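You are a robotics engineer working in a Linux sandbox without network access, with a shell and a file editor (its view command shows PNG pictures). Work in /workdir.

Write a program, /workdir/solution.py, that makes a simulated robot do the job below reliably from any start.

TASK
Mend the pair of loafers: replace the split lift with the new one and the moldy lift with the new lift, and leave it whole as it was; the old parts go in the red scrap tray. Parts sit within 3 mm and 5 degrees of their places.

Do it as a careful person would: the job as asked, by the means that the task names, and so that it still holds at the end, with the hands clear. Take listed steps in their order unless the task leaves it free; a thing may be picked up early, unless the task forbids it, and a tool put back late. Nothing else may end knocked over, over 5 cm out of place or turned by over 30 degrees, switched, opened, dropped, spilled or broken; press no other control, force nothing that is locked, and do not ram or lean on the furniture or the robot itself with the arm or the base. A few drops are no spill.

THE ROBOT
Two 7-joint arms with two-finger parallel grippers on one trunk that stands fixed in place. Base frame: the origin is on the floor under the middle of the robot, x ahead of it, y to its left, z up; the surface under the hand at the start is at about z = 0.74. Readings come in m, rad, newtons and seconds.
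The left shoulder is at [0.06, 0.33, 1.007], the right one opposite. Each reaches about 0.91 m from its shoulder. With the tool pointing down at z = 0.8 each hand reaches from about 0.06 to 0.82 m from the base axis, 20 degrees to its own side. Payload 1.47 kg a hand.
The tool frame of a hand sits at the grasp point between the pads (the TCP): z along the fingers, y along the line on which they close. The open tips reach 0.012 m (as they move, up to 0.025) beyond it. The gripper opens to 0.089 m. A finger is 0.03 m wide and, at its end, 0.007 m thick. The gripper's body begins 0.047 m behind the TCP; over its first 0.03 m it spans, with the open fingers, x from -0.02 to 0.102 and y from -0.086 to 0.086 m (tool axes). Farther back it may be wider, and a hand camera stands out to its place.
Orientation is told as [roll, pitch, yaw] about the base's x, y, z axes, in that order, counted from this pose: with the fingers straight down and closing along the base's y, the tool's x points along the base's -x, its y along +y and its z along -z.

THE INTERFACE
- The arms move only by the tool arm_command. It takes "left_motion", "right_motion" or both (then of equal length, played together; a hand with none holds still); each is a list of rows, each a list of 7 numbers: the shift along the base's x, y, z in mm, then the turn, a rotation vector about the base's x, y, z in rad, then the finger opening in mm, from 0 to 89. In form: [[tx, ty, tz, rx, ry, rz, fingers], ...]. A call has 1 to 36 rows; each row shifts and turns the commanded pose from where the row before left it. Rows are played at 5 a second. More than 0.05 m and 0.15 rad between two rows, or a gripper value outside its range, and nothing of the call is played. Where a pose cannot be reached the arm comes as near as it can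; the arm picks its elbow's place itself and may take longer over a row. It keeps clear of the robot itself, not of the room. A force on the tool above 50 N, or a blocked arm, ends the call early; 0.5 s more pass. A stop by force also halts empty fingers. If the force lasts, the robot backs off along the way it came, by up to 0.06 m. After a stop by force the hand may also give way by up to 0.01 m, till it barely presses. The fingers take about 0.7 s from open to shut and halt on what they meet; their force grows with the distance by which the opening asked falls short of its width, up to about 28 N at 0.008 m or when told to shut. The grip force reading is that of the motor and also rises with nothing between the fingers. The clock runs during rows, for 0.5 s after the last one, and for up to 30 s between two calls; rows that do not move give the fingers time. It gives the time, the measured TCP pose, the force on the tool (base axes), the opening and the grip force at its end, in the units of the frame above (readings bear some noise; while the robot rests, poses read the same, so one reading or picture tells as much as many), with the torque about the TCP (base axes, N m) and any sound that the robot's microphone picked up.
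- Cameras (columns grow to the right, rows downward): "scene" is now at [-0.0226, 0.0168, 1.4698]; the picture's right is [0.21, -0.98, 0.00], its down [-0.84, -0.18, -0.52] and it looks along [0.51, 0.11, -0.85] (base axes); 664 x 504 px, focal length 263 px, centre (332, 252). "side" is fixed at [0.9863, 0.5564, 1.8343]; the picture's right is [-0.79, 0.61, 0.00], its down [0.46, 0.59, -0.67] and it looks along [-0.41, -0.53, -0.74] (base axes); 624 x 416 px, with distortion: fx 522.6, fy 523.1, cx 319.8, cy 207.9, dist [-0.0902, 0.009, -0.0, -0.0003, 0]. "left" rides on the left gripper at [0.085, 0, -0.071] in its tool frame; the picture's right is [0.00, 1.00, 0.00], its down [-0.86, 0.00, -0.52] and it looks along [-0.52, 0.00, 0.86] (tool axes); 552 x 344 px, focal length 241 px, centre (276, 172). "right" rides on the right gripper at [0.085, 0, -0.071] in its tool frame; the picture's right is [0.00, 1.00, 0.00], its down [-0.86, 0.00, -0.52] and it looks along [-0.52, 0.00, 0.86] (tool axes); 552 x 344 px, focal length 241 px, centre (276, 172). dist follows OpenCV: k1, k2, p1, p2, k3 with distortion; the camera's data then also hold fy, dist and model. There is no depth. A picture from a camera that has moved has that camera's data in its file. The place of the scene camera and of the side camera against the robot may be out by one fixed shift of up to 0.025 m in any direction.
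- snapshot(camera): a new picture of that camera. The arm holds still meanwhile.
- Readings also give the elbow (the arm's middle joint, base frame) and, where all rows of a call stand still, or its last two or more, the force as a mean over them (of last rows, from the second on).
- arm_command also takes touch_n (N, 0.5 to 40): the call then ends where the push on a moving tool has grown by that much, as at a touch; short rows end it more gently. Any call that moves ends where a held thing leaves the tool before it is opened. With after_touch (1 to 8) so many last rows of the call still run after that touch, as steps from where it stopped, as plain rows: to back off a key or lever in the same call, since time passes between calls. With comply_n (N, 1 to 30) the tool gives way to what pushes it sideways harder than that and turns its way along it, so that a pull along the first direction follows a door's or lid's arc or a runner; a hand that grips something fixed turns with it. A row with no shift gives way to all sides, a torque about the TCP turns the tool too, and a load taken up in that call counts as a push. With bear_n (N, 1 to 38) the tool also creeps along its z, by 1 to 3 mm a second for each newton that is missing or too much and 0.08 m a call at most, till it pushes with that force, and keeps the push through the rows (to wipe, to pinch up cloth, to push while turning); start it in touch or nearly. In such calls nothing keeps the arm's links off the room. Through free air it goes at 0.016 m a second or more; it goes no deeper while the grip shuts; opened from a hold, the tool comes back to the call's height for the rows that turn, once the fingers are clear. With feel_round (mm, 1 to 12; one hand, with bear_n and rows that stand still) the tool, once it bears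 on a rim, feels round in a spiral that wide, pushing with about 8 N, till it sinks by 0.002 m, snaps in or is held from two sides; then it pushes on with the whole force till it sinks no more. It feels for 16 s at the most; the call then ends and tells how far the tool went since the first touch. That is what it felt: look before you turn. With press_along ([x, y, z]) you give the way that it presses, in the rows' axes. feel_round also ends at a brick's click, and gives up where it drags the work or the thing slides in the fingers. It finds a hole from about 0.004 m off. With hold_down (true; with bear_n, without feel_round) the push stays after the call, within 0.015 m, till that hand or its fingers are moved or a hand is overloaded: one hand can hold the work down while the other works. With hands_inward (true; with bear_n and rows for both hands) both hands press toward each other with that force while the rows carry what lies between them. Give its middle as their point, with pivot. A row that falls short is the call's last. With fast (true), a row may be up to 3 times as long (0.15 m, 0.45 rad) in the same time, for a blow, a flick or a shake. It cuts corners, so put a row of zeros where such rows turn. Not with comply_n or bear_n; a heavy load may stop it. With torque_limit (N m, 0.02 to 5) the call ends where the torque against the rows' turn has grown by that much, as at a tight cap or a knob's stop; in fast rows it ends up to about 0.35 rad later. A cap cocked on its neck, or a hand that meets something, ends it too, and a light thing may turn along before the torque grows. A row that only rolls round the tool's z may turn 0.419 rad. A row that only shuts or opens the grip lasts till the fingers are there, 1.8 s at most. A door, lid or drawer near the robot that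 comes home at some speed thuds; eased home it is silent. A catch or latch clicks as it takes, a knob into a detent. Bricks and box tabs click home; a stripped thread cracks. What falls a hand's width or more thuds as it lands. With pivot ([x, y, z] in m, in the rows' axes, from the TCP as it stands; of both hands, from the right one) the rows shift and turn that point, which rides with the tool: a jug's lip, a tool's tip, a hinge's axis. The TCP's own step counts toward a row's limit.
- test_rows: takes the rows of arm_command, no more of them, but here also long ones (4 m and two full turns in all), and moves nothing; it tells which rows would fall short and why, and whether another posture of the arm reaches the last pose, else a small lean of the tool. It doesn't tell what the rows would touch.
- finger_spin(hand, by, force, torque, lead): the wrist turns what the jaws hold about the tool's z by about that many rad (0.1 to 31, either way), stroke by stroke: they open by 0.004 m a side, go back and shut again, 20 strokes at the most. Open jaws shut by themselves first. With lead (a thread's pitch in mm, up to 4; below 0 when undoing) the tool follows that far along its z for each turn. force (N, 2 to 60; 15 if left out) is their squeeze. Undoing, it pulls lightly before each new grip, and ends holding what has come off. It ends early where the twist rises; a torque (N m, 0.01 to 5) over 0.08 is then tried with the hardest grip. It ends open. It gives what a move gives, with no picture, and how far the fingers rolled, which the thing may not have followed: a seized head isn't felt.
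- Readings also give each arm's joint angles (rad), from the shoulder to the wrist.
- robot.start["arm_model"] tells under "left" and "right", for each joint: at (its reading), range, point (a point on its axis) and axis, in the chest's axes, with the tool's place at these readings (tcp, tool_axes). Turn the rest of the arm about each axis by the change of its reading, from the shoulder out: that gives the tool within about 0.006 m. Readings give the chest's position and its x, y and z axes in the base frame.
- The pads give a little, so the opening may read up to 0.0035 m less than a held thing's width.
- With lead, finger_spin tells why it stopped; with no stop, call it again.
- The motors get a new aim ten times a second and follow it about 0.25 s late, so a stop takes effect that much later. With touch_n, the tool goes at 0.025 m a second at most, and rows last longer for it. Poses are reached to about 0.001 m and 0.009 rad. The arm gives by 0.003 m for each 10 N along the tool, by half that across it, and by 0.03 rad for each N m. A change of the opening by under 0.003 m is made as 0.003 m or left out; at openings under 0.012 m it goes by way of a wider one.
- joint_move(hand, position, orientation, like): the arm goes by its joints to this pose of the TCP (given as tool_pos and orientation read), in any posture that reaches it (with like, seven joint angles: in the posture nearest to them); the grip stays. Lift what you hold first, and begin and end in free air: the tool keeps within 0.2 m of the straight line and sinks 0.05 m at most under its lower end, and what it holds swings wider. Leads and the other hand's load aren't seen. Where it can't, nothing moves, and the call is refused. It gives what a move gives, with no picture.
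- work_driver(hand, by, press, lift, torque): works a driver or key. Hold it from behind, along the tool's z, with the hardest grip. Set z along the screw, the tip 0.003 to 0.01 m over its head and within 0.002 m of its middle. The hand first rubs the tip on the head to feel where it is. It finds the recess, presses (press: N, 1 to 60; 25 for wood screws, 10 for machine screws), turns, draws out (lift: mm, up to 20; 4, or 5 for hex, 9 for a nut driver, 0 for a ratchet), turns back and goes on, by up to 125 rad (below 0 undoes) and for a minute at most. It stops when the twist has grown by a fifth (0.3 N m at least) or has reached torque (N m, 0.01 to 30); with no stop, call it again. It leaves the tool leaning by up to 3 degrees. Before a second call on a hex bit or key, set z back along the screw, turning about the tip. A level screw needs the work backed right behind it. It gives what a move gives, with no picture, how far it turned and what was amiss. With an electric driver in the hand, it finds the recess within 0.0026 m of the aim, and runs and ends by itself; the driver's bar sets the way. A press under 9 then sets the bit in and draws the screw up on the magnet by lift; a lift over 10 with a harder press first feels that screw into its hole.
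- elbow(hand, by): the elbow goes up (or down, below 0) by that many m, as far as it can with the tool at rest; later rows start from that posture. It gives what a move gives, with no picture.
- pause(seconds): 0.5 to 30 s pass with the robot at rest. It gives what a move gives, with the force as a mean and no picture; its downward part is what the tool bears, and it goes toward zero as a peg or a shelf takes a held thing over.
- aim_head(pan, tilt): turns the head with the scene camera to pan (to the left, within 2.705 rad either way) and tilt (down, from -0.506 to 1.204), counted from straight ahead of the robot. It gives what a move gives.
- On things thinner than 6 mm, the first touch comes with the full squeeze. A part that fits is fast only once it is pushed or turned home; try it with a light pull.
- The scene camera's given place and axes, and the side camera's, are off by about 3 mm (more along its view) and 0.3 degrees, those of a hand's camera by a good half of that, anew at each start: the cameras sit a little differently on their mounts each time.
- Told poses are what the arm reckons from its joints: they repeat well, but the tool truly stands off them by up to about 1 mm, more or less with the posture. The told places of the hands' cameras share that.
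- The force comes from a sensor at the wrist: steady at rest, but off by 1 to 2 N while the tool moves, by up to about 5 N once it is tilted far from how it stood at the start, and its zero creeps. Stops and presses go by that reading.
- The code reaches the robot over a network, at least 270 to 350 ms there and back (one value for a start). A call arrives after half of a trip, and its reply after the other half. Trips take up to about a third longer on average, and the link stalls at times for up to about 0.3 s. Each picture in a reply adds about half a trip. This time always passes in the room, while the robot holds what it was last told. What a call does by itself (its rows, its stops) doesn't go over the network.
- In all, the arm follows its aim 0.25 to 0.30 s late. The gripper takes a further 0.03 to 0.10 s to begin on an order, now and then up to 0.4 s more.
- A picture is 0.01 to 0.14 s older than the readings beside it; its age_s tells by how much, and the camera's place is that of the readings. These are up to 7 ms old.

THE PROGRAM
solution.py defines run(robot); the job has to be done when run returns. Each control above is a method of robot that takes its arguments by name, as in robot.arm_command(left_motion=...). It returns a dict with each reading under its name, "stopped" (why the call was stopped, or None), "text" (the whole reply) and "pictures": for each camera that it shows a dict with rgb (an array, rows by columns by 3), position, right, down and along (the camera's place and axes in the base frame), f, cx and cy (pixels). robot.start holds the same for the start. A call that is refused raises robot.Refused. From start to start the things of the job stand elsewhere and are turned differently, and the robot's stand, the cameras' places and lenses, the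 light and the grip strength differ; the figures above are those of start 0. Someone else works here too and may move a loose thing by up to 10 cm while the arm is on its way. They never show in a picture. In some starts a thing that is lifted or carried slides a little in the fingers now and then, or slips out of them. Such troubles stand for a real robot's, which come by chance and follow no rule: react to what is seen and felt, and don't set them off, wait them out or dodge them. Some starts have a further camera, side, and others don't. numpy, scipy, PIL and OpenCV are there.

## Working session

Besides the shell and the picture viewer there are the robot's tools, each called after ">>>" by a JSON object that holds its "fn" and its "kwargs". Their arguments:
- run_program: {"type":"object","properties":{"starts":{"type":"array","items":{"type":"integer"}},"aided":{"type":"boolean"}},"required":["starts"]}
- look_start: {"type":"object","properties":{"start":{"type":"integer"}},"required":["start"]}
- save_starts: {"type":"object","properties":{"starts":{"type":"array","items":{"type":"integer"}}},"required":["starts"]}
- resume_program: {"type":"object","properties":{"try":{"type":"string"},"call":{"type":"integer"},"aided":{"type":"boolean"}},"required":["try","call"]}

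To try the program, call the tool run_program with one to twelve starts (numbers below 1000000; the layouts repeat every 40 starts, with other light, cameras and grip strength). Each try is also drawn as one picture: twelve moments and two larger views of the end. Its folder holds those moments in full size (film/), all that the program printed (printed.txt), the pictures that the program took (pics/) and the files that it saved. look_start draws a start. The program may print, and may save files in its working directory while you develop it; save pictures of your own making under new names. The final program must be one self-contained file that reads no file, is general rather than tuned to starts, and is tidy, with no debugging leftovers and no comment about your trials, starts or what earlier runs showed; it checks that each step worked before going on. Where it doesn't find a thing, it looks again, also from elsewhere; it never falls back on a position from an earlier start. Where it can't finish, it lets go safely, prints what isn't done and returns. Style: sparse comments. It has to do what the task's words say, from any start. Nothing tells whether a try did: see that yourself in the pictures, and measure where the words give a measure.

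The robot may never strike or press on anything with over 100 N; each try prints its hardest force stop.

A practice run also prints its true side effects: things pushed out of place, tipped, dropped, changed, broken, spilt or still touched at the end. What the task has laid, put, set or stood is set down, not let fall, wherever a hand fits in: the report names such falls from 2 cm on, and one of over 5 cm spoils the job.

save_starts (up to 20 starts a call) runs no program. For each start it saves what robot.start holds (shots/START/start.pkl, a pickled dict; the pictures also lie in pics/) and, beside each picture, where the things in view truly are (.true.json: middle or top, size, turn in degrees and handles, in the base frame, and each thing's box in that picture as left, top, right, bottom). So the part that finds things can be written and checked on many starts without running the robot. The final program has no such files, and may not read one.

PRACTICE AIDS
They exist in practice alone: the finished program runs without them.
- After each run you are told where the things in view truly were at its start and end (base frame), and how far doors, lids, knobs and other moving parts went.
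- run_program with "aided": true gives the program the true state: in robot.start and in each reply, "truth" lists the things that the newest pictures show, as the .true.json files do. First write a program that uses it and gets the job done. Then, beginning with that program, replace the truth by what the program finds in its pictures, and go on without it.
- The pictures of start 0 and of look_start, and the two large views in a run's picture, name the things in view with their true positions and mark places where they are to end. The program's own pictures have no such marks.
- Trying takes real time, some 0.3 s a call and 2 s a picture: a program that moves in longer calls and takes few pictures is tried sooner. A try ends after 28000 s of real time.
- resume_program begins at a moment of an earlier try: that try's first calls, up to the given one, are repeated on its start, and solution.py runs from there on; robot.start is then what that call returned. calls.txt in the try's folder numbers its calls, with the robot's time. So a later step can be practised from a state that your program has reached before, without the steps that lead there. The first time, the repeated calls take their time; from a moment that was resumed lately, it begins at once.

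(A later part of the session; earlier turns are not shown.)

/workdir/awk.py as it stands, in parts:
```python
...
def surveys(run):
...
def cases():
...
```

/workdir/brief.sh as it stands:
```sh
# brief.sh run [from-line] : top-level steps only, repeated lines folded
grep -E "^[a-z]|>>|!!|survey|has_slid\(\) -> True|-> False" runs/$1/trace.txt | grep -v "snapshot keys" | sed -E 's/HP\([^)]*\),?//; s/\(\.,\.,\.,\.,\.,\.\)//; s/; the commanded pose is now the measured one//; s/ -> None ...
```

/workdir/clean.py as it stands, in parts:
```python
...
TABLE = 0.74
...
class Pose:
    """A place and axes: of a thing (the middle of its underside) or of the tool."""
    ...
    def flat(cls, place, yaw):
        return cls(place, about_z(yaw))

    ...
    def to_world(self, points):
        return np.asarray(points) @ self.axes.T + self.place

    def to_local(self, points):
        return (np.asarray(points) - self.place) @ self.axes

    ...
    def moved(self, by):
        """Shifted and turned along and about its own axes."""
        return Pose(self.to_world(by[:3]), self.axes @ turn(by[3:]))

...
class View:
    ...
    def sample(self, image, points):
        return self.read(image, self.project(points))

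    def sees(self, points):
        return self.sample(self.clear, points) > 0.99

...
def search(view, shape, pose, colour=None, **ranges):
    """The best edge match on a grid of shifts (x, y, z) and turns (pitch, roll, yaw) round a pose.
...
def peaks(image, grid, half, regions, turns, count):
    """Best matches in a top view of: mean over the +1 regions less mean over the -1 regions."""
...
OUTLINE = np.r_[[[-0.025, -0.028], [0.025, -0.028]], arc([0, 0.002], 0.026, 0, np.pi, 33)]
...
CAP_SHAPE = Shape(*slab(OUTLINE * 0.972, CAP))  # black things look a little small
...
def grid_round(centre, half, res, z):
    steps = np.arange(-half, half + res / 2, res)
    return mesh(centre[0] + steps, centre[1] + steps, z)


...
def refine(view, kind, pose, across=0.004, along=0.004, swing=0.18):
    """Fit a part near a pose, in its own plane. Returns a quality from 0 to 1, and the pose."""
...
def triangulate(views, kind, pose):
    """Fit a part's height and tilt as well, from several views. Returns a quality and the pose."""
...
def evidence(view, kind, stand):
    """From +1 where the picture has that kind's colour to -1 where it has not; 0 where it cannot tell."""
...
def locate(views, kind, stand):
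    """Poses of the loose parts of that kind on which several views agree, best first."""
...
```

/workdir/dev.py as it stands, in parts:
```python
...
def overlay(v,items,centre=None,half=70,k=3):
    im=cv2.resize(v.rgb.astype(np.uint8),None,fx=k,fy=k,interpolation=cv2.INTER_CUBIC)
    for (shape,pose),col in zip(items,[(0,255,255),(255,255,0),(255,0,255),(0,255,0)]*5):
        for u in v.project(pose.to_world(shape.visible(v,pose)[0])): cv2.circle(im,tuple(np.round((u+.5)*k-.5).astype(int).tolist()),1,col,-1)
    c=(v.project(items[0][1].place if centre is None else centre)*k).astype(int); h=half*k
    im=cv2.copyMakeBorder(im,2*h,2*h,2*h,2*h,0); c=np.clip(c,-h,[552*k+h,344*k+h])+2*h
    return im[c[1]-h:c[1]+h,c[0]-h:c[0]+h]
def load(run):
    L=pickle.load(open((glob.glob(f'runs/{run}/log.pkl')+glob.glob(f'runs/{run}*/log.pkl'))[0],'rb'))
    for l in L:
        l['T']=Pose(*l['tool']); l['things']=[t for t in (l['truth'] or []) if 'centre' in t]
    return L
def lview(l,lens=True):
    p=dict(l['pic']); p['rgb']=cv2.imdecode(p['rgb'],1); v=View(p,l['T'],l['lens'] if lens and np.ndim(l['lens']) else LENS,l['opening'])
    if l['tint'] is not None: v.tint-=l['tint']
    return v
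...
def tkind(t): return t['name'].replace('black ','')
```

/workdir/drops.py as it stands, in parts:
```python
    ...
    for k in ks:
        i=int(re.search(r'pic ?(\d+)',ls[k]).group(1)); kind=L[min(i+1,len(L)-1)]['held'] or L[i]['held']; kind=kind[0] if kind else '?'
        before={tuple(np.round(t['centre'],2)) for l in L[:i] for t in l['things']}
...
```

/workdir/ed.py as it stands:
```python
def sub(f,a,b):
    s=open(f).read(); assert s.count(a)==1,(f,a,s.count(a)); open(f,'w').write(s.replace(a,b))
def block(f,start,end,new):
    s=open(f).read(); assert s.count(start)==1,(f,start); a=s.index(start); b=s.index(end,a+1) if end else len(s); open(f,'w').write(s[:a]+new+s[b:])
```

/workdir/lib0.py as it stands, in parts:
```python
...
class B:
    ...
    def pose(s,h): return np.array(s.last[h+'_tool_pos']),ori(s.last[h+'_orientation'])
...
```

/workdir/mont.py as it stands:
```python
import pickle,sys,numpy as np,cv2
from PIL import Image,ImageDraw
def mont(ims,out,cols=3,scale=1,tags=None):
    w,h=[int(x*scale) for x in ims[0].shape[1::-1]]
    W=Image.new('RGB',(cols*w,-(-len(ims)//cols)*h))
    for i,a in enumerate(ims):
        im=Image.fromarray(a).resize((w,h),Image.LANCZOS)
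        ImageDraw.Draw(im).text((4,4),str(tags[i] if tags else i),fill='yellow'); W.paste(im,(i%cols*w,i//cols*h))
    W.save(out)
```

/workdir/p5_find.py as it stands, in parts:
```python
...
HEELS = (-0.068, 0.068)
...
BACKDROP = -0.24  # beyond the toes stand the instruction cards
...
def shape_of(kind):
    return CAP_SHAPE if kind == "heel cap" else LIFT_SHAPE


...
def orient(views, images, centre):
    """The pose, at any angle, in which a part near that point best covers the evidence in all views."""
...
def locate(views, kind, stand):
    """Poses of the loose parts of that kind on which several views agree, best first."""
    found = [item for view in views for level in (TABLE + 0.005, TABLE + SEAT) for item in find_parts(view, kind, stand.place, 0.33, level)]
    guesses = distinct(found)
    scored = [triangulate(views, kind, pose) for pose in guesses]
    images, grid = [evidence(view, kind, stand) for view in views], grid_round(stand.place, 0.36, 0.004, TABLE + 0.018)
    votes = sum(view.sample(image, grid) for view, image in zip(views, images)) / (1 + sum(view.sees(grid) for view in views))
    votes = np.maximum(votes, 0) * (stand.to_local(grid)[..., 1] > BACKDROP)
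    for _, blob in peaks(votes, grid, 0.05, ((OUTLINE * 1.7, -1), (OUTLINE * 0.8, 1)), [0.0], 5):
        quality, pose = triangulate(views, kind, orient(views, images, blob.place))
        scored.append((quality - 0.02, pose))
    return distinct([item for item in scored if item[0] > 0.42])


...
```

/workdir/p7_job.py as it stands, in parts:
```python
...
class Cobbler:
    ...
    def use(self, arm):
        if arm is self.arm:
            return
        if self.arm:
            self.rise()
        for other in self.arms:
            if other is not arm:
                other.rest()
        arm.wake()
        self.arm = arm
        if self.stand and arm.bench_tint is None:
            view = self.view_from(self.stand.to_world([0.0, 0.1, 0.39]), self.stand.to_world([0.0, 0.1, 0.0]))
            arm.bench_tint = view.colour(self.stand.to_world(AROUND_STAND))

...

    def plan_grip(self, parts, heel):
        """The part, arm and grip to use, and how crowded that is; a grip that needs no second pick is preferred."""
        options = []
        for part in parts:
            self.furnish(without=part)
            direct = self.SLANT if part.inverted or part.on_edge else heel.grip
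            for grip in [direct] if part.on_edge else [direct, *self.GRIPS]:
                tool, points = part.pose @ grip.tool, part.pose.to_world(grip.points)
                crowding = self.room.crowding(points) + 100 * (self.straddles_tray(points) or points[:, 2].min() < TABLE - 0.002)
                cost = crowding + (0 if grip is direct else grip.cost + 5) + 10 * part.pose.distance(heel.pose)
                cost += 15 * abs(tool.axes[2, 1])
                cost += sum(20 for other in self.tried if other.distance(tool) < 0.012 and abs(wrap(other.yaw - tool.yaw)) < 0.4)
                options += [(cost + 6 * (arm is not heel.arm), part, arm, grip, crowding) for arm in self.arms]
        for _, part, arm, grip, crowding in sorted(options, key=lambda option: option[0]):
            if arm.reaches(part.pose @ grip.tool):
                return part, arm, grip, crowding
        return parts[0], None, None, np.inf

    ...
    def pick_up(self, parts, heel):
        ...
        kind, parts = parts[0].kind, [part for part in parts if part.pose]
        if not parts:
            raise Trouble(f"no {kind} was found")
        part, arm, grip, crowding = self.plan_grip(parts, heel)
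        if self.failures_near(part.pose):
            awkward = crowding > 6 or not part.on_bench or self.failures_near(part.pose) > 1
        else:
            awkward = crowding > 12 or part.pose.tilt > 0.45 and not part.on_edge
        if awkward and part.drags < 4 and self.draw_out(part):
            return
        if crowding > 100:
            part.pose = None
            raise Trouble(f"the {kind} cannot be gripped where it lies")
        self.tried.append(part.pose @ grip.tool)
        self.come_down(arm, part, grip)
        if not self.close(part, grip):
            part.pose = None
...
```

>>> {"fn": "run_program", "kwargs": {"starts": [0,1,2,3,6,7,11,14], "aided": true}}

```text
start 0: the program ran to its end; ended at 426 s after 210 calls; force stops 0; side effects: none; picture: runs/022_start0/film.png
truly, at the start (base frame, m): new lift middle [0.641, 0.063, 0.744], turned 53.0 degrees; brown lift middle [0.528, -0.038, 0.851], turned -180.0 degrees; new lift middle [0.316, -0.071, 0.744], turned 59.0 degrees; brown lift middle [0.392, -0.038, 0.851], turned -180.0 degrees; black heel cap middle [0.528, -0.038, 0.861], turned -180.0 degrees; black heel cap middle [0.392, -0.038, 0.861], turned -180.0 degrees; split lift middle [0.528, -0.038, 0.842], turned -180.0 degrees; moldy lift middle [0.392, -0.038, 0.842], turned -180.0 degrees; red scrap tray top [0.35, 0.12, 0.744], turned -180.0 degrees; red scrap tray middle [0.35, 0.12, 0.752], turned -180.0 degrees; leaflet middle [0.482, -0.318, 0.873], turned 180.0 degrees
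truly, at the end (base frame, m): new lift middle [0.282, -0.013, 0.744], turned 75.0 degrees; brown lift middle [0.528, -0.038, 0.851], turned -180.0 degrees; new lift middle [0.355, 0.048, 0.754], turned 176.0 degrees; brown lift middle [0.392, -0.038, 0.851], turned -180.0 degrees; black heel cap middle [0.528, -0.038, 0.861], turned -180.0 degrees; black heel cap middle [0.392, -0.038, 0.861], turned -180.0 degrees; split lift middle [0.528, -0.038, 0.842], turned -180.0 degrees; moldy lift middle [0.392, -0.038, 0.842], turned -180.0 degrees; red scrap tray top [0.35, 0.121, 0.744], turned -180.0 degrees; red scrap tray middle [0.35, 0.121, 0.752], turned -180.0 degrees; leaflet middle [0.482, -0.318, 0.873], turned 180.0 degrees
got it: True
Setback: the new lift is not where it was.
got it: True
got it: True

start 1: the program ran to its end; ended at 425 s after 230 calls; force stops 0; side effects: heel new0 on the floor; picture: runs/022_start1/film.png
truly, at the start (base frame, m): new lift middle [0.653, -0.001, 0.744], turned 41.0 degrees; brown lift middle [0.578, -0.188, 0.851], turned -180.0 degrees; new lift middle [0.541, -0.081, 0.744], turned 28.0 degrees; brown lift middle [0.442, -0.188, 0.851], turned -180.0 degrees; black heel cap middle [0.578, -0.188, 0.861], turned -180.0 degrees; black heel cap middle [0.442, -0.188, 0.861], turned -180.0 degrees; split lift middle [0.578, -0.188, 0.842], turned -180.0 degrees; moldy lift middle [0.442, -0.188, 0.842], turned -180.0 degrees; red scrap tray top [0.4, -0.03, 0.744], turned -180.0 degrees; red scrap tray middle [0.4, -0.03, 0.752], turned -180.0 degrees; leaflet middle [0.547, -0.475, 0.873], turned -174.0 degrees
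truly, at the end (base frame, m): new lift middle [0.402, 0.207, 0.004], turned 156.0 degrees; brown lift middle [0.578, -0.188, 0.851], turned -180.0 degrees; new lift middle [0.33, -0.135, 0.744], turned 15.0 degrees; brown lift middle [0.442, -0.188, 0.851], turned -180.0 degrees; black heel cap middle [0.578, -0.188, 0.861], turned -180.0 degrees; black heel cap middle [0.442, -0.188, 0.861], turned -180.0 degrees; split lift middle [0.578, -0.188, 0.842], turned -180.0 degrees; moldy lift middle [0.442, -0.188, 0.842], turned -180.0 degrees; red scrap tray top [0.4, -0.03, 0.744], turned -180.0 degrees; red scrap tray middle [0.4, -0.03, 0.752], turned -180.0 degrees; leaflet middle [0.547, -0.475, 0.873], turned -174.0 degrees
Setback: a part slipped out of the left hand.
got it: True
got it: True
got it: True

start 2: the program ran to its end; ended at 437 s after 228 calls; force stops 0; side effects: none; picture: runs/022_start2/film.png
truly, at the start (base frame, m): new lift middle [0.697, 0.098, 0.744], turned -151.0 degrees; brown lift middle [0.578, -0.038, 0.851], turned -180.0 degrees; new lift middle [0.665, -0.037, 0.744], turned -138.0 degrees; brown lift middle [0.442, -0.038, 0.851], turned -180.0 degrees; black heel cap middle [0.578, -0.038, 0.861], turned -180.0 degrees; black heel cap middle [0.442, -0.038, 0.861], turned -180.0 degrees; split lift middle [0.578, -0.038, 0.842], turned -180.0 degrees; moldy lift middle [0.442, -0.038, 0.842], turned -180.0 degrees; red scrap tray top [0.4, 0.12, 0.744], turned -180.0 degrees; leaflet middle [0.512, -0.372, 0.873], turned -179.0 degrees; red scrap tray middle [0.4, 0.12, 0.752], turned -180.0 degrees
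truly, at the end (base frame, m): new lift middle [0.435, 0.048, 0.754], turned -179.0 degrees; brown lift middle [0.578, -0.038, 0.851], turned -180.0 degrees; new lift middle [0.579, 0.093, 0.744], turned -150.0 degrees; brown lift middle [0.442, -0.038, 0.851], turned -180.0 degrees; black heel cap middle [0.578, -0.038, 0.861], turned -180.0 degrees; black heel cap middle [0.442, -0.038, 0.861], turned -180.0 degrees; split lift middle [0.578, -0.038, 0.842], turned -180.0 degrees; moldy lift middle [0.442, -0.038, 0.842], turned -180.0 degrees; red scrap tray top [0.4, 0.121, 0.744], turned -180.0 degrees; red scrap tray middle [0.4, 0.121, 0.752], turned -180.0 degrees; pink baby loafer middle [0.786, 0.105, 0.765], turned -176.0 degrees; medium post middle [0.795, -0.025, 0.778], turned -180.0 degrees; sign mast middle [0.815, -0.1, 0.834], turned 0.0 degrees; yellow baby slip-on shoe middle [0.864, 0.105, 0.77], turned -178.0 degrees; short post middle [0.85, -0.025, 0.768], turned -180.0 degrees; sign mast middle [0.88, -0.1, 0.834], turned -180.0 degrees
got it: True
got it: True
got it: True

start 3: the program ran to its end; ended at 574 s after 289 calls; force stops 0; side effects: heel new0 on the floor; picture: runs/022_start3/film.png
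truly, at the start (base frame, m): new lift middle [0.729, 0.002, 0.744], turned 53.0 degrees; brown lift middle [0.628, -0.038, 0.851], turned 180.0 degrees; new lift middle [0.674, 0.114, 0.744], turned 167.0 degrees; brown lift middle [0.492, -0.038, 0.851], turned 180.0 degrees; black heel cap middle [0.628, -0.038, 0.861], turned 180.0 degrees; black heel cap middle [0.492, -0.038, 0.861], turned 180.0 degrees; split lift middle [0.628, -0.038, 0.842], turned 180.0 degrees; moldy lift middle [0.492, -0.038, 0.842], turned 180.0 degrees; red scrap tray top [0.504, 0.124, 0.744], turned -8.0 degrees; red scrap tray middle [0.504, 0.124, 0.752], turned -8.0 degrees; leaflet middle [0.674, -0.332, 0.873], turned -176.0 degrees
truly, at the end (base frame, m): new lift middle [-0.152, 0.274, 0.004], turned 72.0 degrees; brown lift middle [0.628, -0.038, 0.851], turned -180.0 degrees; new lift middle [0.629, 0.103, 0.744], turned -105.0 degrees; brown lift middle [0.492, -0.038, 0.851], turned 180.0 degrees; black heel cap middle [0.628, -0.038, 0.862], turned -180.0 degrees; black heel cap middle [0.492, -0.038, 0.861], turned 180.0 degrees; split lift middle [0.628, -0.038, 0.842], turned -180.0 degrees; moldy lift middle [0.492, -0.038, 0.842], turned 180.0 degrees; red scrap tray top [0.504, 0.126, 0.744], turned -9.0 degrees; red scrap tray middle [0.504, 0.126, 0.752], turned -9.0 degrees; pink baby loafer middle [0.836, 0.105, 0.765], turned -176.0 degrees; medium post middle [0.845, -0.025, 0.778], turned -180.0 degrees; sign mast middle [0.865, -0.1, 0.834], turned 0.0 degrees; yellow baby slip-on shoe middle [0.914, 0.105, 0.77], turned -178.0 degrees; short post middle [0.9, -0.025, 0.768], turned -180.0 degrees; sign mast middle [0.93, -0.1, 0.834], turned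 -180.0 degrees
Setback: a part slipped out of the left hand.
got it: True
got it: True
got it: True

start 6: the program ran to its end; ended at 576 s after 270 calls; force stops 0; side effects: heel scrap was pushed out of place; picture: runs/022_start6/film.png
truly, at the start (base frame, m): new lift middle [0.639, 0.074, 0.744], turned 145.0 degrees; brown lift middle [0.528, -0.088, 0.851], turned 180.0 degrees; new lift middle [0.482, 0.063, 0.744], turned -153.0 degrees; brown lift middle [0.392, -0.088, 0.851], turned 180.0 degrees; black heel cap middle [0.528, -0.088, 0.861], turned 180.0 degrees; black heel cap middle [0.392, -0.088, 0.861], turned 180.0 degrees; split lift middle [0.528, -0.088, 0.842], turned 180.0 degrees; moldy lift middle [0.392, -0.088, 0.842], turned 180.0 degrees; red scrap tray top [0.35, 0.07, 0.744], turned -180.0 degrees; red scrap tray middle [0.35, 0.07, 0.752], turned -180.0 degrees; leaflet middle [0.529, -0.386, 0.873], turned -175.0 degrees
truly, at the end (base frame, m): new lift middle [0.639, 0.074, 0.744], turned 145.0 degrees; brown lift middle [0.528, -0.088, 0.851], turned 180.0 degrees; new lift middle [0.525, 0.065, 0.744], turned -167.0 degrees; brown lift middle [0.392, -0.088, 0.851], turned 180.0 degrees; black heel cap middle [0.528, -0.088, 0.861], turned 180.0 degrees; black heel cap middle [0.623, -0.022, 0.745], turned -40.0 degrees; split lift middle [0.528, -0.088, 0.842], turned 180.0 degrees; moldy lift middle [0.392, -0.088, 0.842], turned 180.0 degrees; red scrap tray top [0.418, 0.107, 0.744], turned -177.0 degrees; sign mast middle [0.765, -0.15, 0.834], turned 0.0 degrees; medium post middle [0.745, -0.075, 0.778], turned -180.0 degrees; pink baby loafer middle [0.736, 0.055, 0.765], turned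 -176.0 degrees; short post middle [0.8, -0.075, 0.768], turned -180.0 degrees; sign mast middle [0.83, -0.15, 0.834], turned -180.0 degrees; yellow baby slip-on shoe middle [0.814, 0.055, 0.77], turned -178.0 degrees; long post middle [0.855, -0.075, 0.788], turned -180.0 degrees
Setback: the heel cap is not where it was.
Setback: the heel cap is not where it was.
Setback: the heel cap is not where it was.
Setback: the heel cap is not where it was.
Setback: the heel cap is not where it was.
Setback: the heel cap is not where it was.
Setback: the heel cap is not where it was.
Setback: the heel cap is not where it was.
Setback: the heel cap is not where it was.
got it: False

start 7: the program ran to its end; ended at 444 s after 231 calls; force stops 0; side effects: heel new1 on the floor; picture: runs/022_start7/film.png
truly, at the start (base frame, m): new lift middle [0.707, -0.119, 0.744], turned 166.0 degrees; brown lift middle [0.578, -0.088, 0.851], turned 180.0 degrees; new lift middle [0.357, -0.075, 0.744], turned 144.0 degrees; brown lift middle [0.442, -0.088, 0.851], turned 180.0 degrees; black heel cap middle [0.578, -0.088, 0.861], turned 180.0 degrees; black heel cap middle [0.442, -0.088, 0.861], turned 180.0 degrees; split lift middle [0.578, -0.088, 0.842], turned 180.0 degrees; moldy lift middle [0.442, -0.088, 0.842], turned 180.0 degrees; red scrap tray top [0.4, 0.07, 0.744], turned -180.0 degrees; red scrap tray middle [0.4, 0.07, 0.752], turned -180.0 degrees; leaflet middle [0.536, -0.414, 0.873], turned 179.0 degrees
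truly, at the end (base frame, m): new lift middle [0.331, -0.037, 0.744], turned 15.0 degrees; new lift middle [0.754, 0.424, 0.004], turned 6.0 degrees; brown lift middle [0.442, -0.088, 0.851], turned 180.0 degrees; black heel cap middle [0.578, -0.088, 0.861], turned 180.0 degrees; black heel cap middle [0.442, -0.088, 0.861], turned 180.0 degrees; moldy lift middle [0.442, -0.088, 0.842], turned 180.0 degrees; red scrap tray top [0.401, 0.077, 0.744], turned 178.0 degrees; red scrap tray middle [0.401, 0.077, 0.752], turned 178.0 degrees
got it: True
got it: True
got it: True

start 11: the program ran to its end; ended at 726 s after 327 calls; force stops 0; side effects: none; picture: runs/022_start11/film.png
truly, at the start (base frame, m): new lift middle [0.638, 0.114, 0.744], turned 136.0 degrees; brown lift middle [0.528, -0.038, 0.851], turned -180.0 degrees; new lift middle [0.487, 0.104, 0.744], turned 80.0 degrees; brown lift middle [0.392, -0.038, 0.851], turned -180.0 degrees; black heel cap middle [0.528, -0.038, 0.861], turned -180.0 degrees; black heel cap middle [0.392, -0.038, 0.861], turned -180.0 degrees; split lift middle [0.528, -0.038, 0.842], turned -180.0 degrees; moldy lift middle [0.392, -0.038, 0.842], turned -180.0 degrees; red scrap tray top [0.35, 0.12, 0.744], turned -180.0 degrees; leaflet middle [0.526, -0.355, 0.873], turned -176.0 degrees; red scrap tray middle [0.35, 0.12, 0.752], turned -180.0 degrees
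truly, at the end (base frame, m): new lift middle [0.638, 0.114, 0.744], turned 136.0 degrees; brown lift middle [0.528, -0.038, 0.851], turned -180.0 degrees; new lift middle [0.487, 0.104, 0.744], turned 80.0 degrees; brown lift middle [0.392, -0.038, 0.851], turned -179.0 degrees; black heel cap middle [0.528, -0.038, 0.861], turned -180.0 degrees; black heel cap middle [0.289, 0.06, 0.758], turned 78.0 degrees; split lift middle [0.528, -0.038, 0.842], turned -180.0 degrees; moldy lift middle [0.392, -0.038, 0.842], turned -180.0 degrees; red scrap tray top [0.353, 0.122, 0.744], turned 178.0 degrees; sign mast middle [0.765, -0.1, 0.834], turned 0.0 degrees; sign mast middle [0.83, -0.1, 0.834], turned -180.0 degrees; medium post middle [0.745, -0.025, 0.778], turned -180.0 degrees; leaflet middle [0.526, -0.355, 0.873], turned -176.0 degrees; short post middle [0.8, -0.025, 0.768], turned -180.0 degrees; long post middle [0.855, -0.025, 0.788], turned -180.0 degrees; pink baby loafer middle [0.736, 0.105, 0.765], turned -176.0 degrees
Setback: the left arm stopped on its way: stopped in row 3 (left hand): the force on the tool changed by as much as was asked; the commanded pose now lies on the row's line, as far along as the tool got.
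Setback: the heel cap is not where it was.
Setback: the heel cap is not where it was.
Setback: the heel cap is not where it was.
Setback: no heel cap was found.
Setback: the heel cap is not where it was.
Setback: the heel cap is not where it was.
Setback: a part slipped out of the left hand.
got it: False

start 14: the program ran to its end; ended at 472 s after 233 calls; force stops 0; side effects: none; picture: runs/022_start14/film.png
truly, at the start (base frame, m): new lift middle [0.64, 0.111, 0.744], turned 104.0 degrees; brown lift middle [0.528, -0.038, 0.851], turned -180.0 degrees; new lift middle [0.611, -0.051, 0.744], turned -29.0 degrees; brown lift middle [0.392, -0.038, 0.851], turned -180.0 degrees; black heel cap middle [0.528, -0.038, 0.861], turned -180.0 degrees; black heel cap middle [0.392, -0.038, 0.861], turned -180.0 degrees; split lift middle [0.528, -0.038, 0.842], turned -180.0 degrees; moldy lift middle [0.392, -0.038, 0.842], turned -180.0 degrees; red scrap tray top [0.471, 0.112, 0.744], turned 164.0 degrees; red scrap tray middle [0.471, 0.112, 0.752], turned 164.0 degrees; leaflet middle [0.594, -0.346, 0.873], turned -176.0 degrees
truly, at the end (base frame, m): new lift middle [0.361, 0.098, 0.756], turned 88.0 degrees; brown lift middle [0.528, -0.038, 0.851], turned -180.0 degrees; new lift middle [0.632, 0.054, 0.744], turned -150.0 degrees; brown lift middle [0.392, -0.038, 0.851], turned -180.0 degrees; black heel cap middle [0.528, -0.038, 0.861], turned -180.0 degrees; black heel cap middle [0.392, -0.038, 0.861], turned -180.0 degrees; split lift middle [0.528, -0.038, 0.842], turned -180.0 degrees; moldy lift middle [0.392, -0.038, 0.842], turned -180.0 degrees; red scrap tray top [0.471, 0.112, 0.744], turned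 164.0 degrees; sign mast middle [0.765, -0.1, 0.834], turned 0.0 degrees; medium post middle [0.745, -0.025, 0.778], turned -180.0 degrees; pink baby loafer middle [0.736, 0.105, 0.765], turned -176.0 degrees; short post middle [0.8, -0.025, 0.768], turned -180.0 degrees; sign mast middle [0.83, -0.1, 0.834], turned -180.0 degrees; yellow baby slip-on shoe middle [0.814, 0.105, 0.77], turned -178.0 degrees; red scrap tray middle [0.471, 0.112, 0.752], turned 164.0 degrees
Setback: the new lift is not where it was.
got it: True
Setback: the new lift is not where it was.
Setback: the new lift is not where it was.
got it: True
got it: True
```

```bash
cd /workdir && cat > ev.py <<'E'
from dev import *
import re
# ev.py run : top-level steps merged with the true moves of loose things
run=sys.argv[1]; L=load(run); S=Pose(*L[3]['stand']); last={}; moves={}
for i,l in enumerate(L):
    for t in l['things']:
        n=tkind(t)
        if n in('new lift','heel cap','brown lift','split lift','moldy lift','red scrap tray'):
            c=np.array(t['centre']); known=last.setdefault(n,[])
            if (c[2]<.83 or np.hypot(*(c-l['T'].place)[:2])>.03) and l['tag']=='view_from' and all(np.linalg.norm(c-k)>.005 for k in known):
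                if i>8: moves.setdefault(i,[]).append(f"      * {n} {np.round(1000*S.to_local(c)).astype(int)} tilt {t.get('tilt',0)}")
                known.append(c)
lo,hi=(int(a) for a in sys.argv[2:4]) if len(sys.argv)>2 else (0,9999)
for s in open(f'runs/{run}/trace.txt'):
    m=re.search(r'pic ?(\d+)',s); i=int(m.group(1)) if m else None
    if i is not None:
        for k in sorted(moves):
            if k<=i:
                ms=moves.pop(k)
                if k>=lo and k<=hi: print('\n'.join(ms))
        cur=i
    if lo<=cur<=hi and (s[0]!=' ' or 'draw_out' in s or '>>' in s or 'plan_grip' in s and 'V' in sys.argv) and not s.startswith('survey'):
        s=re.sub(r'HP\([^)]*\),?','',s); s=re.sub(r'P\(([-\d.]+),([-\d.]+),([-\d.]+);([-\d.]+)\)',lambda m:str(np.round(1000*S.to_local([float(m.group(k)) for k in (1,2,3)])).astype(int).tolist()).replace(' ',''),s)
        print(s.replace(' -> None','').replace('Trouble ','').rstrip()[:130])
E
for s in 1 3 7; do echo == $s; python ev.py 022_start$s 9 999| head -24; done
```

```text
== 1
pick_up((new lift@[29,105,0]),)  [t86 pic17]
   >> 88.6 thud stopped in row 6 (left hand): the held thing left the tool; the commanded pose is now the measured one [25,111,162
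park !! a part slipped out of the left hand [t89 pic17]
   >> jump failed Refused it found no way there; nothing moved
   >> jump 0.0 dq 0.71 err 0.0004 None None [-68,-1,285]
   >> jump failed Refused it found no way there; nothing moved
recover()  [t119 pic25]
pick_up((new lift@[144,186,0]),)  [t147 pic28]
      * new lift [-112  172   19] tilt 22
DROP new lift 0 [-0.11   0.192  0.044] pic 29
pick_up((new lift@[-112,173,16]),)  [t207 pic38]
park()  [t214 pic39]
park()  [t231 pic40]
pick_up((new lift@[61,189,0]),)  [t248 pic43]
      * new lift [-227  147    4] tilt 0
DROP new lift 0 [-0.187  0.145  0.044] pic 44
pick_up((new lift@[-226,147,0]),)  [t306 pic53]
      * new lift [-108  392 -736] tilt 0
DROP new lift 0 [-0.176  0.195  0.044] pic 54
   >> 314.7 thud None [-177,194,69] 0.0635 [0.3 0.  0.2]
   >> jump failed Refused it found no way there; nothing moved
   >> jump 0.0 dq 1.1 err 0.0002 None None [-177,194,285]
   >> jump failed Refused it found no way there; nothing moved
   >> jump 0.0 dq 0.37 err 0.0004 None None [-186,6,303]
== 3
   >> 83.9 pop None [170,44,47] 0.0641 [ 0.2  0.1 -0.5]
pick_up((new lift@[167,39,0]),)  [t84 pic17]
   >> jump failed a part slipped out of the left hand
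   >> jump 2.4 dq 0.58 err 0.0 stopped (left hand): the held thing left the tool; the commanded pose is now the measured one thud 
park !! a part slipped out of the left hand [t89 pic17]
   >> 89.9 thud None [-41,71,218] 0.04 [-0.2  0.  -0.1]
      * new lift [-712  308 -736] tilt 0
recover()  [t116 pic25]
pick_up((new lift@[114,149,0]),)  [t144 pic28]
      * new lift [-87  92  26] tilt 90
DROP new lift 0 [-0.077  0.111  0.044] pic 29
      * new lift [-111  111   26] tilt 90
 draw_out(new lift@[-111,117,26]) -> True  [t247 pic48]
pick_up((new lift@[-111,117,26]),)  [t247 pic48]
      * new lift [-129   98    4] tilt 180
 draw_out(new lift@[-128,99,0]) -> True  [t300 pic55]
pick_up((new lift@[-128,99,0]),)  [t300 pic55]
pick_up((new lift@[-129,100,0]),)  [t331 pic58]
park()  [t345 pic59]
pick_up((new lift@[82,156,0]),)  [t365 pic62]
      * new lift [-164  161    4] tilt 180
DROP new lift 0 [-0.131  0.161  0.044] pic 63
pick_up((new lift@[-166,162,0]),)  [t421 pic72]
park()  [t435 pic73]
== 7
pick_up((new lift@[-152,12,0]),)  [t88 pic17]
park()  [t101 pic18]
pick_up((new lift@[-181,51,0]),)  [t122 pic21]
      * new lift [ 242  512 -736] tilt 0
DROP new lift 0 [-0.189  0.149  0.044] pic 22
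   >> 127.1 thud None [-189,148,68] 0.0636 [ 0.1  0.  -0.1]
pick_up((new lift@[195,-30,0]),)  [t188 pic32]
park()  [t206 pic33]
pick_up((new lift@[37,154,0]),)  [t233 pic36]
      * new lift [-57 240   4] tilt 0
DROP new lift 0 [-0.062  0.199  0.044] pic 37
pick_up((new lift@[-57,240,0]),)  [t287 pic46]
      * new lift [-144   87   17] tilt 27
DROP new lift 0 [-0.147  0.11   0.044] pic 47
      * new lift [-151   70    4] tilt 0
      * red scrap tray [-110  162   12] tilt 0
 draw_out(new lift@[-150,70,0]) -> True  [t364 pic60]
pick_up((new lift@[-150,70,0]),)  [t364 pic60]
pick_up((new lift@[-149,70,0]),)  [t395 pic63]
park()  [t408 pic64]
pick_up((new lift@[-181,52,0]),)  [t428 pic67]
park()  [t441 pic68]
```

```bash
cd /workdir && for s in 6 11; do echo == $s; python ev.py 022_start$s 9 999| cut -c1-110 | head -34; done
```

```text
== 6
   >> 58.2 pop None [-67,2,160] 0.0521 [-0.5  0.  -0.3]
take_off()  [t58 pic9]
      * heel cap [-31 183  28] tilt 43
DROP heel cap 0 [-0.041  0.18   0.044] pic 10
      * new lift [ 29 153   4] tilt 0
      * heel cap [  7 216  25] tilt 37
      * red scrap tray [-74 190  12] tilt 0
 draw_out(heel cap@[2,219,23]) -> True  [t141 pic23]
pick_up((heel cap@[2,219,23]),)  [t141 pic23]
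      * new lift [ 66 155   4] tilt 0
      * heel cap [ 52 225  22] tilt 29
      * red scrap tray [-37 197  12] tilt 0
 draw_out(heel cap@[52,226,17]) -> True  [t188 pic30]
pick_up((heel cap@[52,226,17]),)  [t188 pic30]
 draw_out(heel cap@[51,225,0]) -> True  [t240 pic37]
pick_up((heel cap@[51,225,0]),)  [t240 pic37]
 draw_out(heel cap@[50,227,16]) -> True  [t282 pic44]
pick_up((heel cap@[50,227,16]),)  [t282 pic44]
pick_up !! the heel cap is not where it was [t298 pic45]
pick_up !! the heel cap is not where it was [t305 pic46]
   >> jump failed Refused it found no way there; nothing moved
   >> jump 0.0 dq 0.85 err 0.0004 None None [53,219,285]
   >> jump failed Refused it found no way there; nothing moved
   >> jump 0.0 dq 0.3 err 0.0007 None None [-87,-18,290]
pick_up !! the heel cap is not where it was [t345 pic54]
pick_up !! the heel cap is not where it was [t381 pic62]
pick_up !! the heel cap is not where it was [t389 pic63]
pick_up !! the heel cap is not where it was [t424 pic71]
pick_up !! the heel cap is not where it was [t464 pic79]
pick_up !! the heel cap is not where it was [t502 pic87]
pick_up !! the heel cap is not where it was [t507 pic88]
   >> jump failed Refused it found no way there; nothing moved
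   >> jump 0.0 dq 1.26 err 0.001 None None [43,221,285]
   >> jump failed Refused it found no way there; nothing moved
== 11
   >> 57.1 pop None [-71,0,161] 0.0519 [-0.1 -0.2  0.2]
take_off()  [t57 pic9]
      * heel cap [-195  191   23] tilt 50
DROP heel cap 0 [-0.191  0.19   0.044] pic 10
      * heel cap [-209  194   17] tilt 30
 draw_out(heel cap@[-86,34,11]) -> True  [t138 pic23]
pick_up((heel cap@[-86,34,11]),)  [t138 pic23]
 draw_out(heel cap@[-86,34,11]) -> False  [t138 pic23]
pick_up !! the left arm stopped on its way: stopped in row 3 (left hand): the force on the tool changed by as 
 draw_out(heel cap@[-86,34,11]) -> False  [t159 pic23]
pick_up !! the heel cap is not where it was [t166 pic24]
pick_up !! the heel cap is not where it was [t247 pic38]
 draw_out(heel cap@[27,13,11]) -> False  [t270 pic45]
pick_up !! the heel cap is not where it was [t296 pic47]
pick_up !! no heel cap was found [t342 pic60]
 draw_out(heel cap@[-225,194,12]) -> True  [t448 pic80]
pick_up((heel cap@[-225,194,12]),)  [t448 pic80]
 draw_out(heel cap@[-225,194,12]) -> False  [t448 pic80]
pick_up !! the heel cap is not where it was [t479 pic81]
 draw_out(heel cap@[-209,191,26]) -> True  [t571 pic101]
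pick_up((heel cap@[-209,191,26]),)  [t571 pic101]
 draw_out(heel cap@[-206,194,6]) -> True  [t625 pic108]
pick_up((heel cap@[-206,194,6]),)  [t625 pic108]
pick_up !! the heel cap is not where it was [t645 pic110]
pick_up((heel cap@[-205,195,12]),)  [t694 pic120]
   >> jump failed a part slipped out of the left hand
   >> jump 4.2 dq 1.56 err 0.0 stopped (left hand): the held thing left the tool; the commanded pose is now th
park !! a part slipped out of the left hand [t700 pic120]
      * heel cap [-174   99   18] tilt 145
recover()  [t725 pic128]
```

```bash
cd /workdir && cat > t.py <<'E'
from dev import *
from awk import surveys
ims=[]
for run,picks in (('022_start6',(45,46,54)),('022_start11',(38,81,110))):
    L,G=surveys(run); S=Pose(*L[3]['stand'])
    for i in picks:
        g=[g for g in G if g[-1]<i][-1]; views=[lview(L[k]) for k in g[-7:]]; v=lview(L[i])
        t=[t for t in L[i]['things'] if tkind(t)=='heel cap' and t['centre'][2]<.83]
        t=t or [t for k in g for t in L[k]['things'] if tkind(t)=='heel cap' and t['centre'][2]<.83]; t=t[0]; c=np.array(t['centre'])
        f=lambda p:f"{np.round(1000*(p.to_world([0,0,.005])-c)).astype(int)} {np.degrees(p.tilt):.0f}"
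        ps=locate(views,'heel cap',S)
        print(run,i,'tilt',t['tilt'],[(f(p),round(triangulate(views,'heel cap',p)[0],2)) for p in ps])
        p=min(ps,key=lambda p:np.linalg.norm(p.place-c)); q,p2=refine(v,'heel cap',p,.005,.005); print('    close',round(q,2),f(p2))
        ims.append(np.vstack([overlay(v,[(CAP_SHAPE,p)],c,half=105,k=1),overlay(min(views,key=lambda u:np.linalg.norm(u.eye-c)),[(CAP_SHAPE,p)],c,half=35,k=3)]))
cv2.imwrite('v/a.png',np.hstack(ims)[...,::-1])
E
python t.py; grep -E "refine.*pic(45|46|54)\]" runs/022_start6/trace.txt | cut -c1-150;  grep -E "refine.*pic(38|81|110)\]" runs/022_start11/trace.txt | cut -c1-150
```

```text
022_start6 45 tilt 28 [('[  19 -224   98] 1', np.float64(0.9)), ('[1 1 0] 23', np.float64(0.52))]
    close 0.41 [ 2 -4 -2] 23
022_start6 46 tilt 28 [('[  19 -224   98] 1', np.float64(0.9)), ('[1 1 0] 23', np.float64(0.52))]
    close 0.37 [-1 -1  0] 23
022_start6 54 tilt 28 [('[  20 -223   99] 2', np.float64(0.9)), ('[ 0  0 -6] 4', np.float64(0.42))]
    close 0.24 [ 1  0 -6] 4
022_start11 38 tilt 30 [('[ 276 -191  105] 3', np.float64(0.78)), ('[-3  3 12] 31', np.float64(0.51)), ('[ 211 -388  -15] 2', np.float64(0.42))]
    close 0.39 [-3  0 12] 31
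022_start11 81 tilt 30 [('[ 273 -194  107] 13', np.float64(0.7))]
    close 0.0 [ 273 -194  107] 13
022_start11 110 tilt 30 [('[ 0  0 -6] 14', np.float64(0.7)), ('[ 270 -188   92] 3', np.float64(0.81))]
    close 0.27 [-5  3 -7] 14
  refine(heel cap,P(0.5086,0.1372,0.7561;-165.8),0.0050,0.0050) -> (0.4067,P(0.5096,0.1329,0.7545;-156.5))  [t298 pic45]
  refine(heel cap,P(0.5096,0.1329,0.7545;-156.5),0.0050,0.0050) -> (0.2443,P(0.5113,0.1366,0.7552;-162.1))  [t305 pic46]
  refine(heel cap,P(0.5092,0.1358,0.7558;-78.6),0.0050,0.0050) -> (0.3234,P(0.5105,0.1362,0.7550;-67.4))  [t345 pic54]
  refine(heel cap,P(0.2464,0.1575,0.7591;85.2),0.0050,0.0050) -> (0.4473,P(0.2504,0.1582,0.7582;94.9))  [t247 pic38]
  refine(heel cap,P(0.2376,0.1553,0.7520;-89.7),0.0050,0.0050) -> (0.2910,P(0.2346,0.1605,0.7546;-91.3))  [t479 pic81]
  refine(heel cap,P(0.2549,0.1572,0.7457;-172.7),0.0050,0.0050) -> (0.3009,P(0.2521,0.1580,0.7450;-166.3))  [t645 pic110]
```

View /workdir/v/a.png

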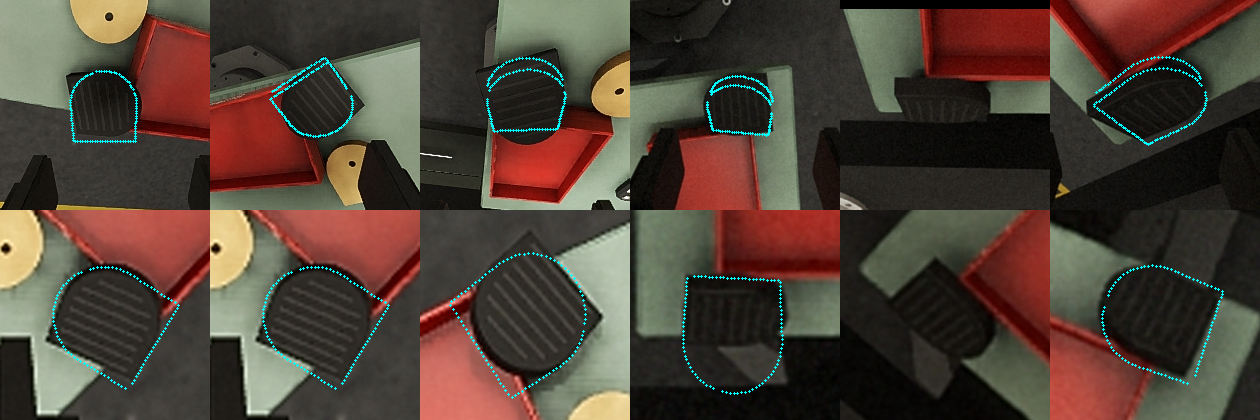

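```bash
cd /workdir && python - <<'E'
from ed import *
sub('p5_find.py','''        quality, pose = triangulate(views, kind, orient(views, images, blob.place))
        scored.append((quality - 0.02, pose))
''','''        pose = orient(views, images, blob.place)
        for spin in np.arange(6) * np.pi / 3:
            quality, turned = triangulate(views, kind, pose.moved([0, 0, 0, 0, 0, spin]))
            scored.append((quality - 0.02, turned))
''')
E
cat > awk2.py <<'E'
from dev import *
from multiprocessing import Pool
def one(a):
    n,(run,g,t,ls)=a
    for l in ls: l['T']=Pose(*l['tool'])
    views=[lview(l) for l in ls]; stand=Pose(*ls[0]['stand']); kind=tkind(t); c=np.array(t['centre'])
    t0=time.process_time(); ps=locate(views,kind,stand); dt=time.process_time()-t0
    ps=[q for q in ps if min(np.linalg.norm((stand.to_local(q.place)-[x,0,0])[:2]) for x in HEELS)>.02 or q.place[2]<.8]
    p=min(ps,key=lambda p:np.linalg.norm(p.place-c),default=None)
    th=[np.array(u['centre']) for l in ls for u in l['things'] if tkind(u)==kind]
    false=[(k,*np.round(1000*stand.to_local(q.place)).astype(int).tolist()) for k,q in enumerate(ps) if min(np.linalg.norm((q.place-u)[:2]) for u in th)>.02 and stand.to_local(q.place)[1]>BACKDROP+.03]
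    f=lambda p:f"{np.round(1000*(p.to_world([0,0,.005])-c)).astype(int)} {np.degrees(p.tilt):.0f} q{triangulate(views,kind,p)[0]:.2f}"
    v=min([v for v in views if v.sees(c[None])[0]] or views,key=lambda v:np.linalg.norm(v.eye-c))
    return f"{n} {run} {kind} tilt {min(t['tilt'],180-t['tilt'])} | {p and f(p)} {false or ''} {dt:.0f}s",overlay(v,[(shape_of(kind),p)] if p else [],c,half=30,k=3)
if __name__=='__main__':
    cv2.setNumThreads(1)
    C=list(enumerate(pickle.load(open('awk.pkl','rb')))); sel=eval(sys.argv[1]); R=Pool(2).map(one,[C[k] for k in sel if k<len(C)])
    print('\n'.join(r[0] for r in R)); ims=[r[1] for r in R]; ims+=[0*ims[0]]*(-len(ims)%7)
    cv2.imwrite('v/a.png',np.vstack([np.hstack(ims[k:k+7]) for k in range(0,len(ims),7)])[...,::-1])
E
python - <<'E'
import awk,pickle
C=awk.cases(); pickle.dump([(r,g,t,[{k:v for k,v in l.items() if k!='T'} for l in ls]) for r,g,t,ls in C],open('awk.pkl','wb')); print(len(C))
E
export OMP_NUM_THREADS=1 OPENBLAS_NUM_THREADS=1; time python awk2.py "range(21,60)"
```

```text
35
21 022_start0 new lift tilt 20 | [1 1 2] 19 q0.93  16s
22 022_start1 new lift tilt 22 | [1 1 2] 23 q0.95  17s
23 022_start11 heel cap tilt 50 | [ 1 -2 -1] 51 q0.82  15s
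24 022_start11 heel cap tilt 30 | [-7 -1 13] 32 q0.50  12s
25 022_start11 heel cap tilt 35 | [0 2 1] 37 q0.88  15s
26 022_start14 new lift tilt 90 | [ 62 -49 -19] 3 q0.83  15s
27 022_start14 new lift tilt 26 | [ 3  1 -6] 2 q0.80  14s
28 022_start2 new lift tilt 22 | [0 0 2] 17 q0.86  14s
29 022_start2 new lift tilt 20 | [ 0 -1  4] 12 q0.77  15s
30 022_start3 new lift tilt 90 | [2 2 0] 90 q0.80  15s
31 022_start3 new lift tilt 26 | [-1  0  1] 26 q0.97  14s
32 022_start6 heel cap tilt 43 | [-1  0 -1] 42 q0.96  14s
33 022_start6 heel cap tilt 28 | [1 0 1] 14 q0.57  13s
34 022_start7 new lift tilt 27 | [1 0 2] 27 q0.94  16s
real	2m2.040s
user	3m28.705s
sys	0m3.852s
```

View /workdir/v/a.png

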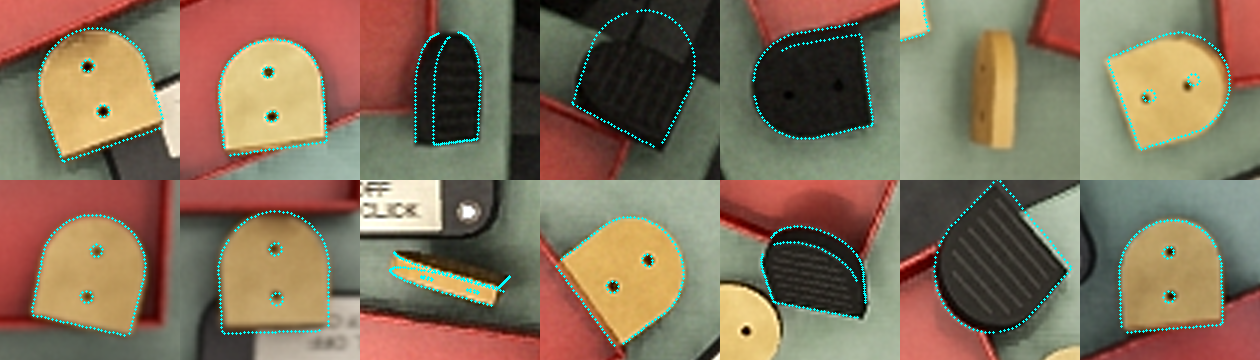

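```bash
cd /workdir && cat > t.py <<'E'
from dev import *
C=pickle.load(open('awk.pkl','rb')); ims=[]
for n in (26,27,33,24,13):
    run,g,t,ls=C[n]
    for l in ls: l['T']=Pose(*l['tool'])
    views=[lview(l) for l in ls]; stand=Pose(*ls[0]['stand']); kind=tkind(t); c=np.array(t['centre'])
    f=lambda p:f"{np.round(1000*(p.to_world([0,0,.005])-c)).astype(int)} {np.degrees(p.tilt):.0f}"
    images, grid = [evidence(view, kind, stand) for view in views], grid_round(stand.place, 0.36, 0.004, TABLE + 0.018)
    votes = sum(view.sample(image, grid) for view, image in zip(views, images)) / (1 + sum(view.sees(grid) for view in views))
    votes = np.maximum(votes, 0) * (stand.to_local(grid)[..., 1] > BACKDROP)
    print(n,kind,t['tilt'],sum(v.sees(c[None])[0] for v in views),'views')
    for s, blob in peaks(votes, grid, 0.05, ((OUTLINE * 1.7, -1), (OUTLINE * 0.8, 1)), [0.0], 5):
        if np.linalg.norm(blob.place-c)>.05: continue
        o=orient(views, images, blob.place); print('  ',round(s,2),f(blob),'|',f(o),'|',[ (f(p),round(float(q),2)) for q,p in (triangulate(views,kind,o.moved([0,0,0,0,0,a])) for a in np.arange(6)*np.pi/3) if q>.45])
E
python t.py
```

```text
26 new lift 90 5 views
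27 new lift 26 6 views
   0.75 [0 2 7] 0 | [ 0  1 -1] 21 | [('[1 1 0] 25', 0.8), ('[0 2 0] 24', 0.55), ('[-1  3 -1] 24', 0.56), ('[-1  1  0] 25', 0.62), ('[-1 -2 -2] 23', 0.54), ('[-1 -1 -1] 23', 0.53)]
33 heel cap 28 4 views
   0.49 [ 2 -1  2] 0 | [ 4 18  4] 14 | [('[1 0 1] 14', 0.56)]
24 heel cap 30 4 views
   0.39 [-11  -1   6] 0 | [-24  -7  14] 28 | [('[-7 -1 13] 32', 0.48), ('[-3 -4 15] 26', 0.45)]
13 heel cap 163 6 views
   0.69 [-2  6 11] 0 | [-1  2 -7] 5 | [('[ 0  3 -3] 11', 0.87), ('[-1  3 -7] 4', 0.58), ('[ 0  4 -6] 3', 0.58), ('[-1  5 -6] 4', 0.57), ('[-2  6 -4] 6', 0.61), ('[-2  6 -5] 6', 0.63)]
```

```bash
cd /workdir && cat > t.py <<'E'
from dev import *
C=pickle.load(open('awk.pkl','rb')); ims=[]
SUP=[0]; _fit=fit
import dev
def fit2(views,*a,**k):
    r=_fit(views,*a,**k)
    if 'pitch' in k: SUP[0]=r[1]
    return r
dev.fit=fit2
for n in (26,27,13,12,5,29,1,4):
    run,g,t,ls=C[n]
    for l in ls: l['T']=Pose(*l['tool'])
    views=[lview(l) for l in ls]; stand=Pose(*ls[0]['stand']); kind=tkind(t); c=np.array(t['centre'])
    f=lambda p:f"{np.round(1000*(p.to_world([0,0,.005])-c)).astype(int)} {np.degrees(p.tilt):.0f}"
    images, grid = [evidence(view, kind, stand) for view in views], grid_round(stand.place, 0.36, 0.004, TABLE + 0.018)
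    o=orient(views,images,c); out=f'{n} {kind} {t["tilt"]}'
    for p in (o,Pose.flat([*c[:2],TABLE+.005],o.yaw)):
        q,p=triangulate(views,kind,p); out+=f' | {f(p)} q{q:.2f} s{SUP[0]:.2f}'
    print(out)
    if n==26:
        votes = sum(view.sample(image, grid) for view, image in zip(views, images)) / (1 + sum(view.sees(grid) for view in views))
        votes = np.maximum(votes, 0) * (stand.to_local(grid)[..., 1] > BACKDROP)
        print([(round(float(s),2),f(b)) for s,b in peaks(votes, grid, 0.05, ((OUTLINE * 1.7, -1), (OUTLINE * 0.8, 1)), [0.0], 8)])
        print([ (v.sample(im,c[None]).round(1)[0], v.sample(v.tint,c[None]).round(2)[0].tolist()) for v,im in zip(views,images) if v.sees(c[None])[0]])
E
python t.py | cut -c1-600
```

```text
26 new lift 90 | [-1  1 -5] 90 q0.64 s0.66 | [  7  10 -16] 0 q0.24 s0.66
[(0.73, '[ 59 -51  -3] 0'), (0.43, '[ 171 -183   -3] 0'), (0.43, '[ 223 -183   -3] 0'), (0.36, '[ 167 -259   -3] 0'), (0.36, '[ 223 -223   -3] 0'), (0.35, '[-5  1 -3] 0')]
[(np.float32(1.0), [-0.699999988079071, 0.8399999737739563, 0.07999999821186066]), (np.float32(1.0), [-0.6800000071525574, 0.8700000047683716, 0.07999999821186066]), (np.float32(1.0), [-0.15000000596046448, 0.6299999952316284, 0.05000000074505806]), (np.float32(1.0), [-0.36000001430511475, 0.7300000190734863, 0.09000000357627869]), (np.float32(1.0), [-0.09000000357627869, 0.6700000166893005, 0.07999999821186066])]
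27 new lift 26 | [1 1 0] 25 q0.82 s0.79 | [ 3  2 -6] 2 q0.79 s0.58
13 heel cap 163 | [ 0  3 -2] 12 q0.91 s0.88 | [-1  3 -5] 2 q0.84 s0.77
12 split lift 160 | [2 0 2] 20 q0.71 s0.69 | [ 2 -1  2] 7 q0.63 s0.58
5 split lift 11 | [0 0 4] 11 q0.58 s0.52 | [0 0 7] 0 q0.58 s0.52
29 new lift 20 | [ 0 -1  3] 18 q0.78 s0.75 | [ 0 -1  3] 12 q0.78 s0.69
1 moldy lift 11 | [-1 -3  5] 20 q0.76 s0.72 | [ 1 -2  3] 3 q0.66 s0.65
4 moldy lift 166 | [-1 -3  2] 17 q0.74 s0.66 | [-2 -3  3] 19 q0.71 s0.61
```

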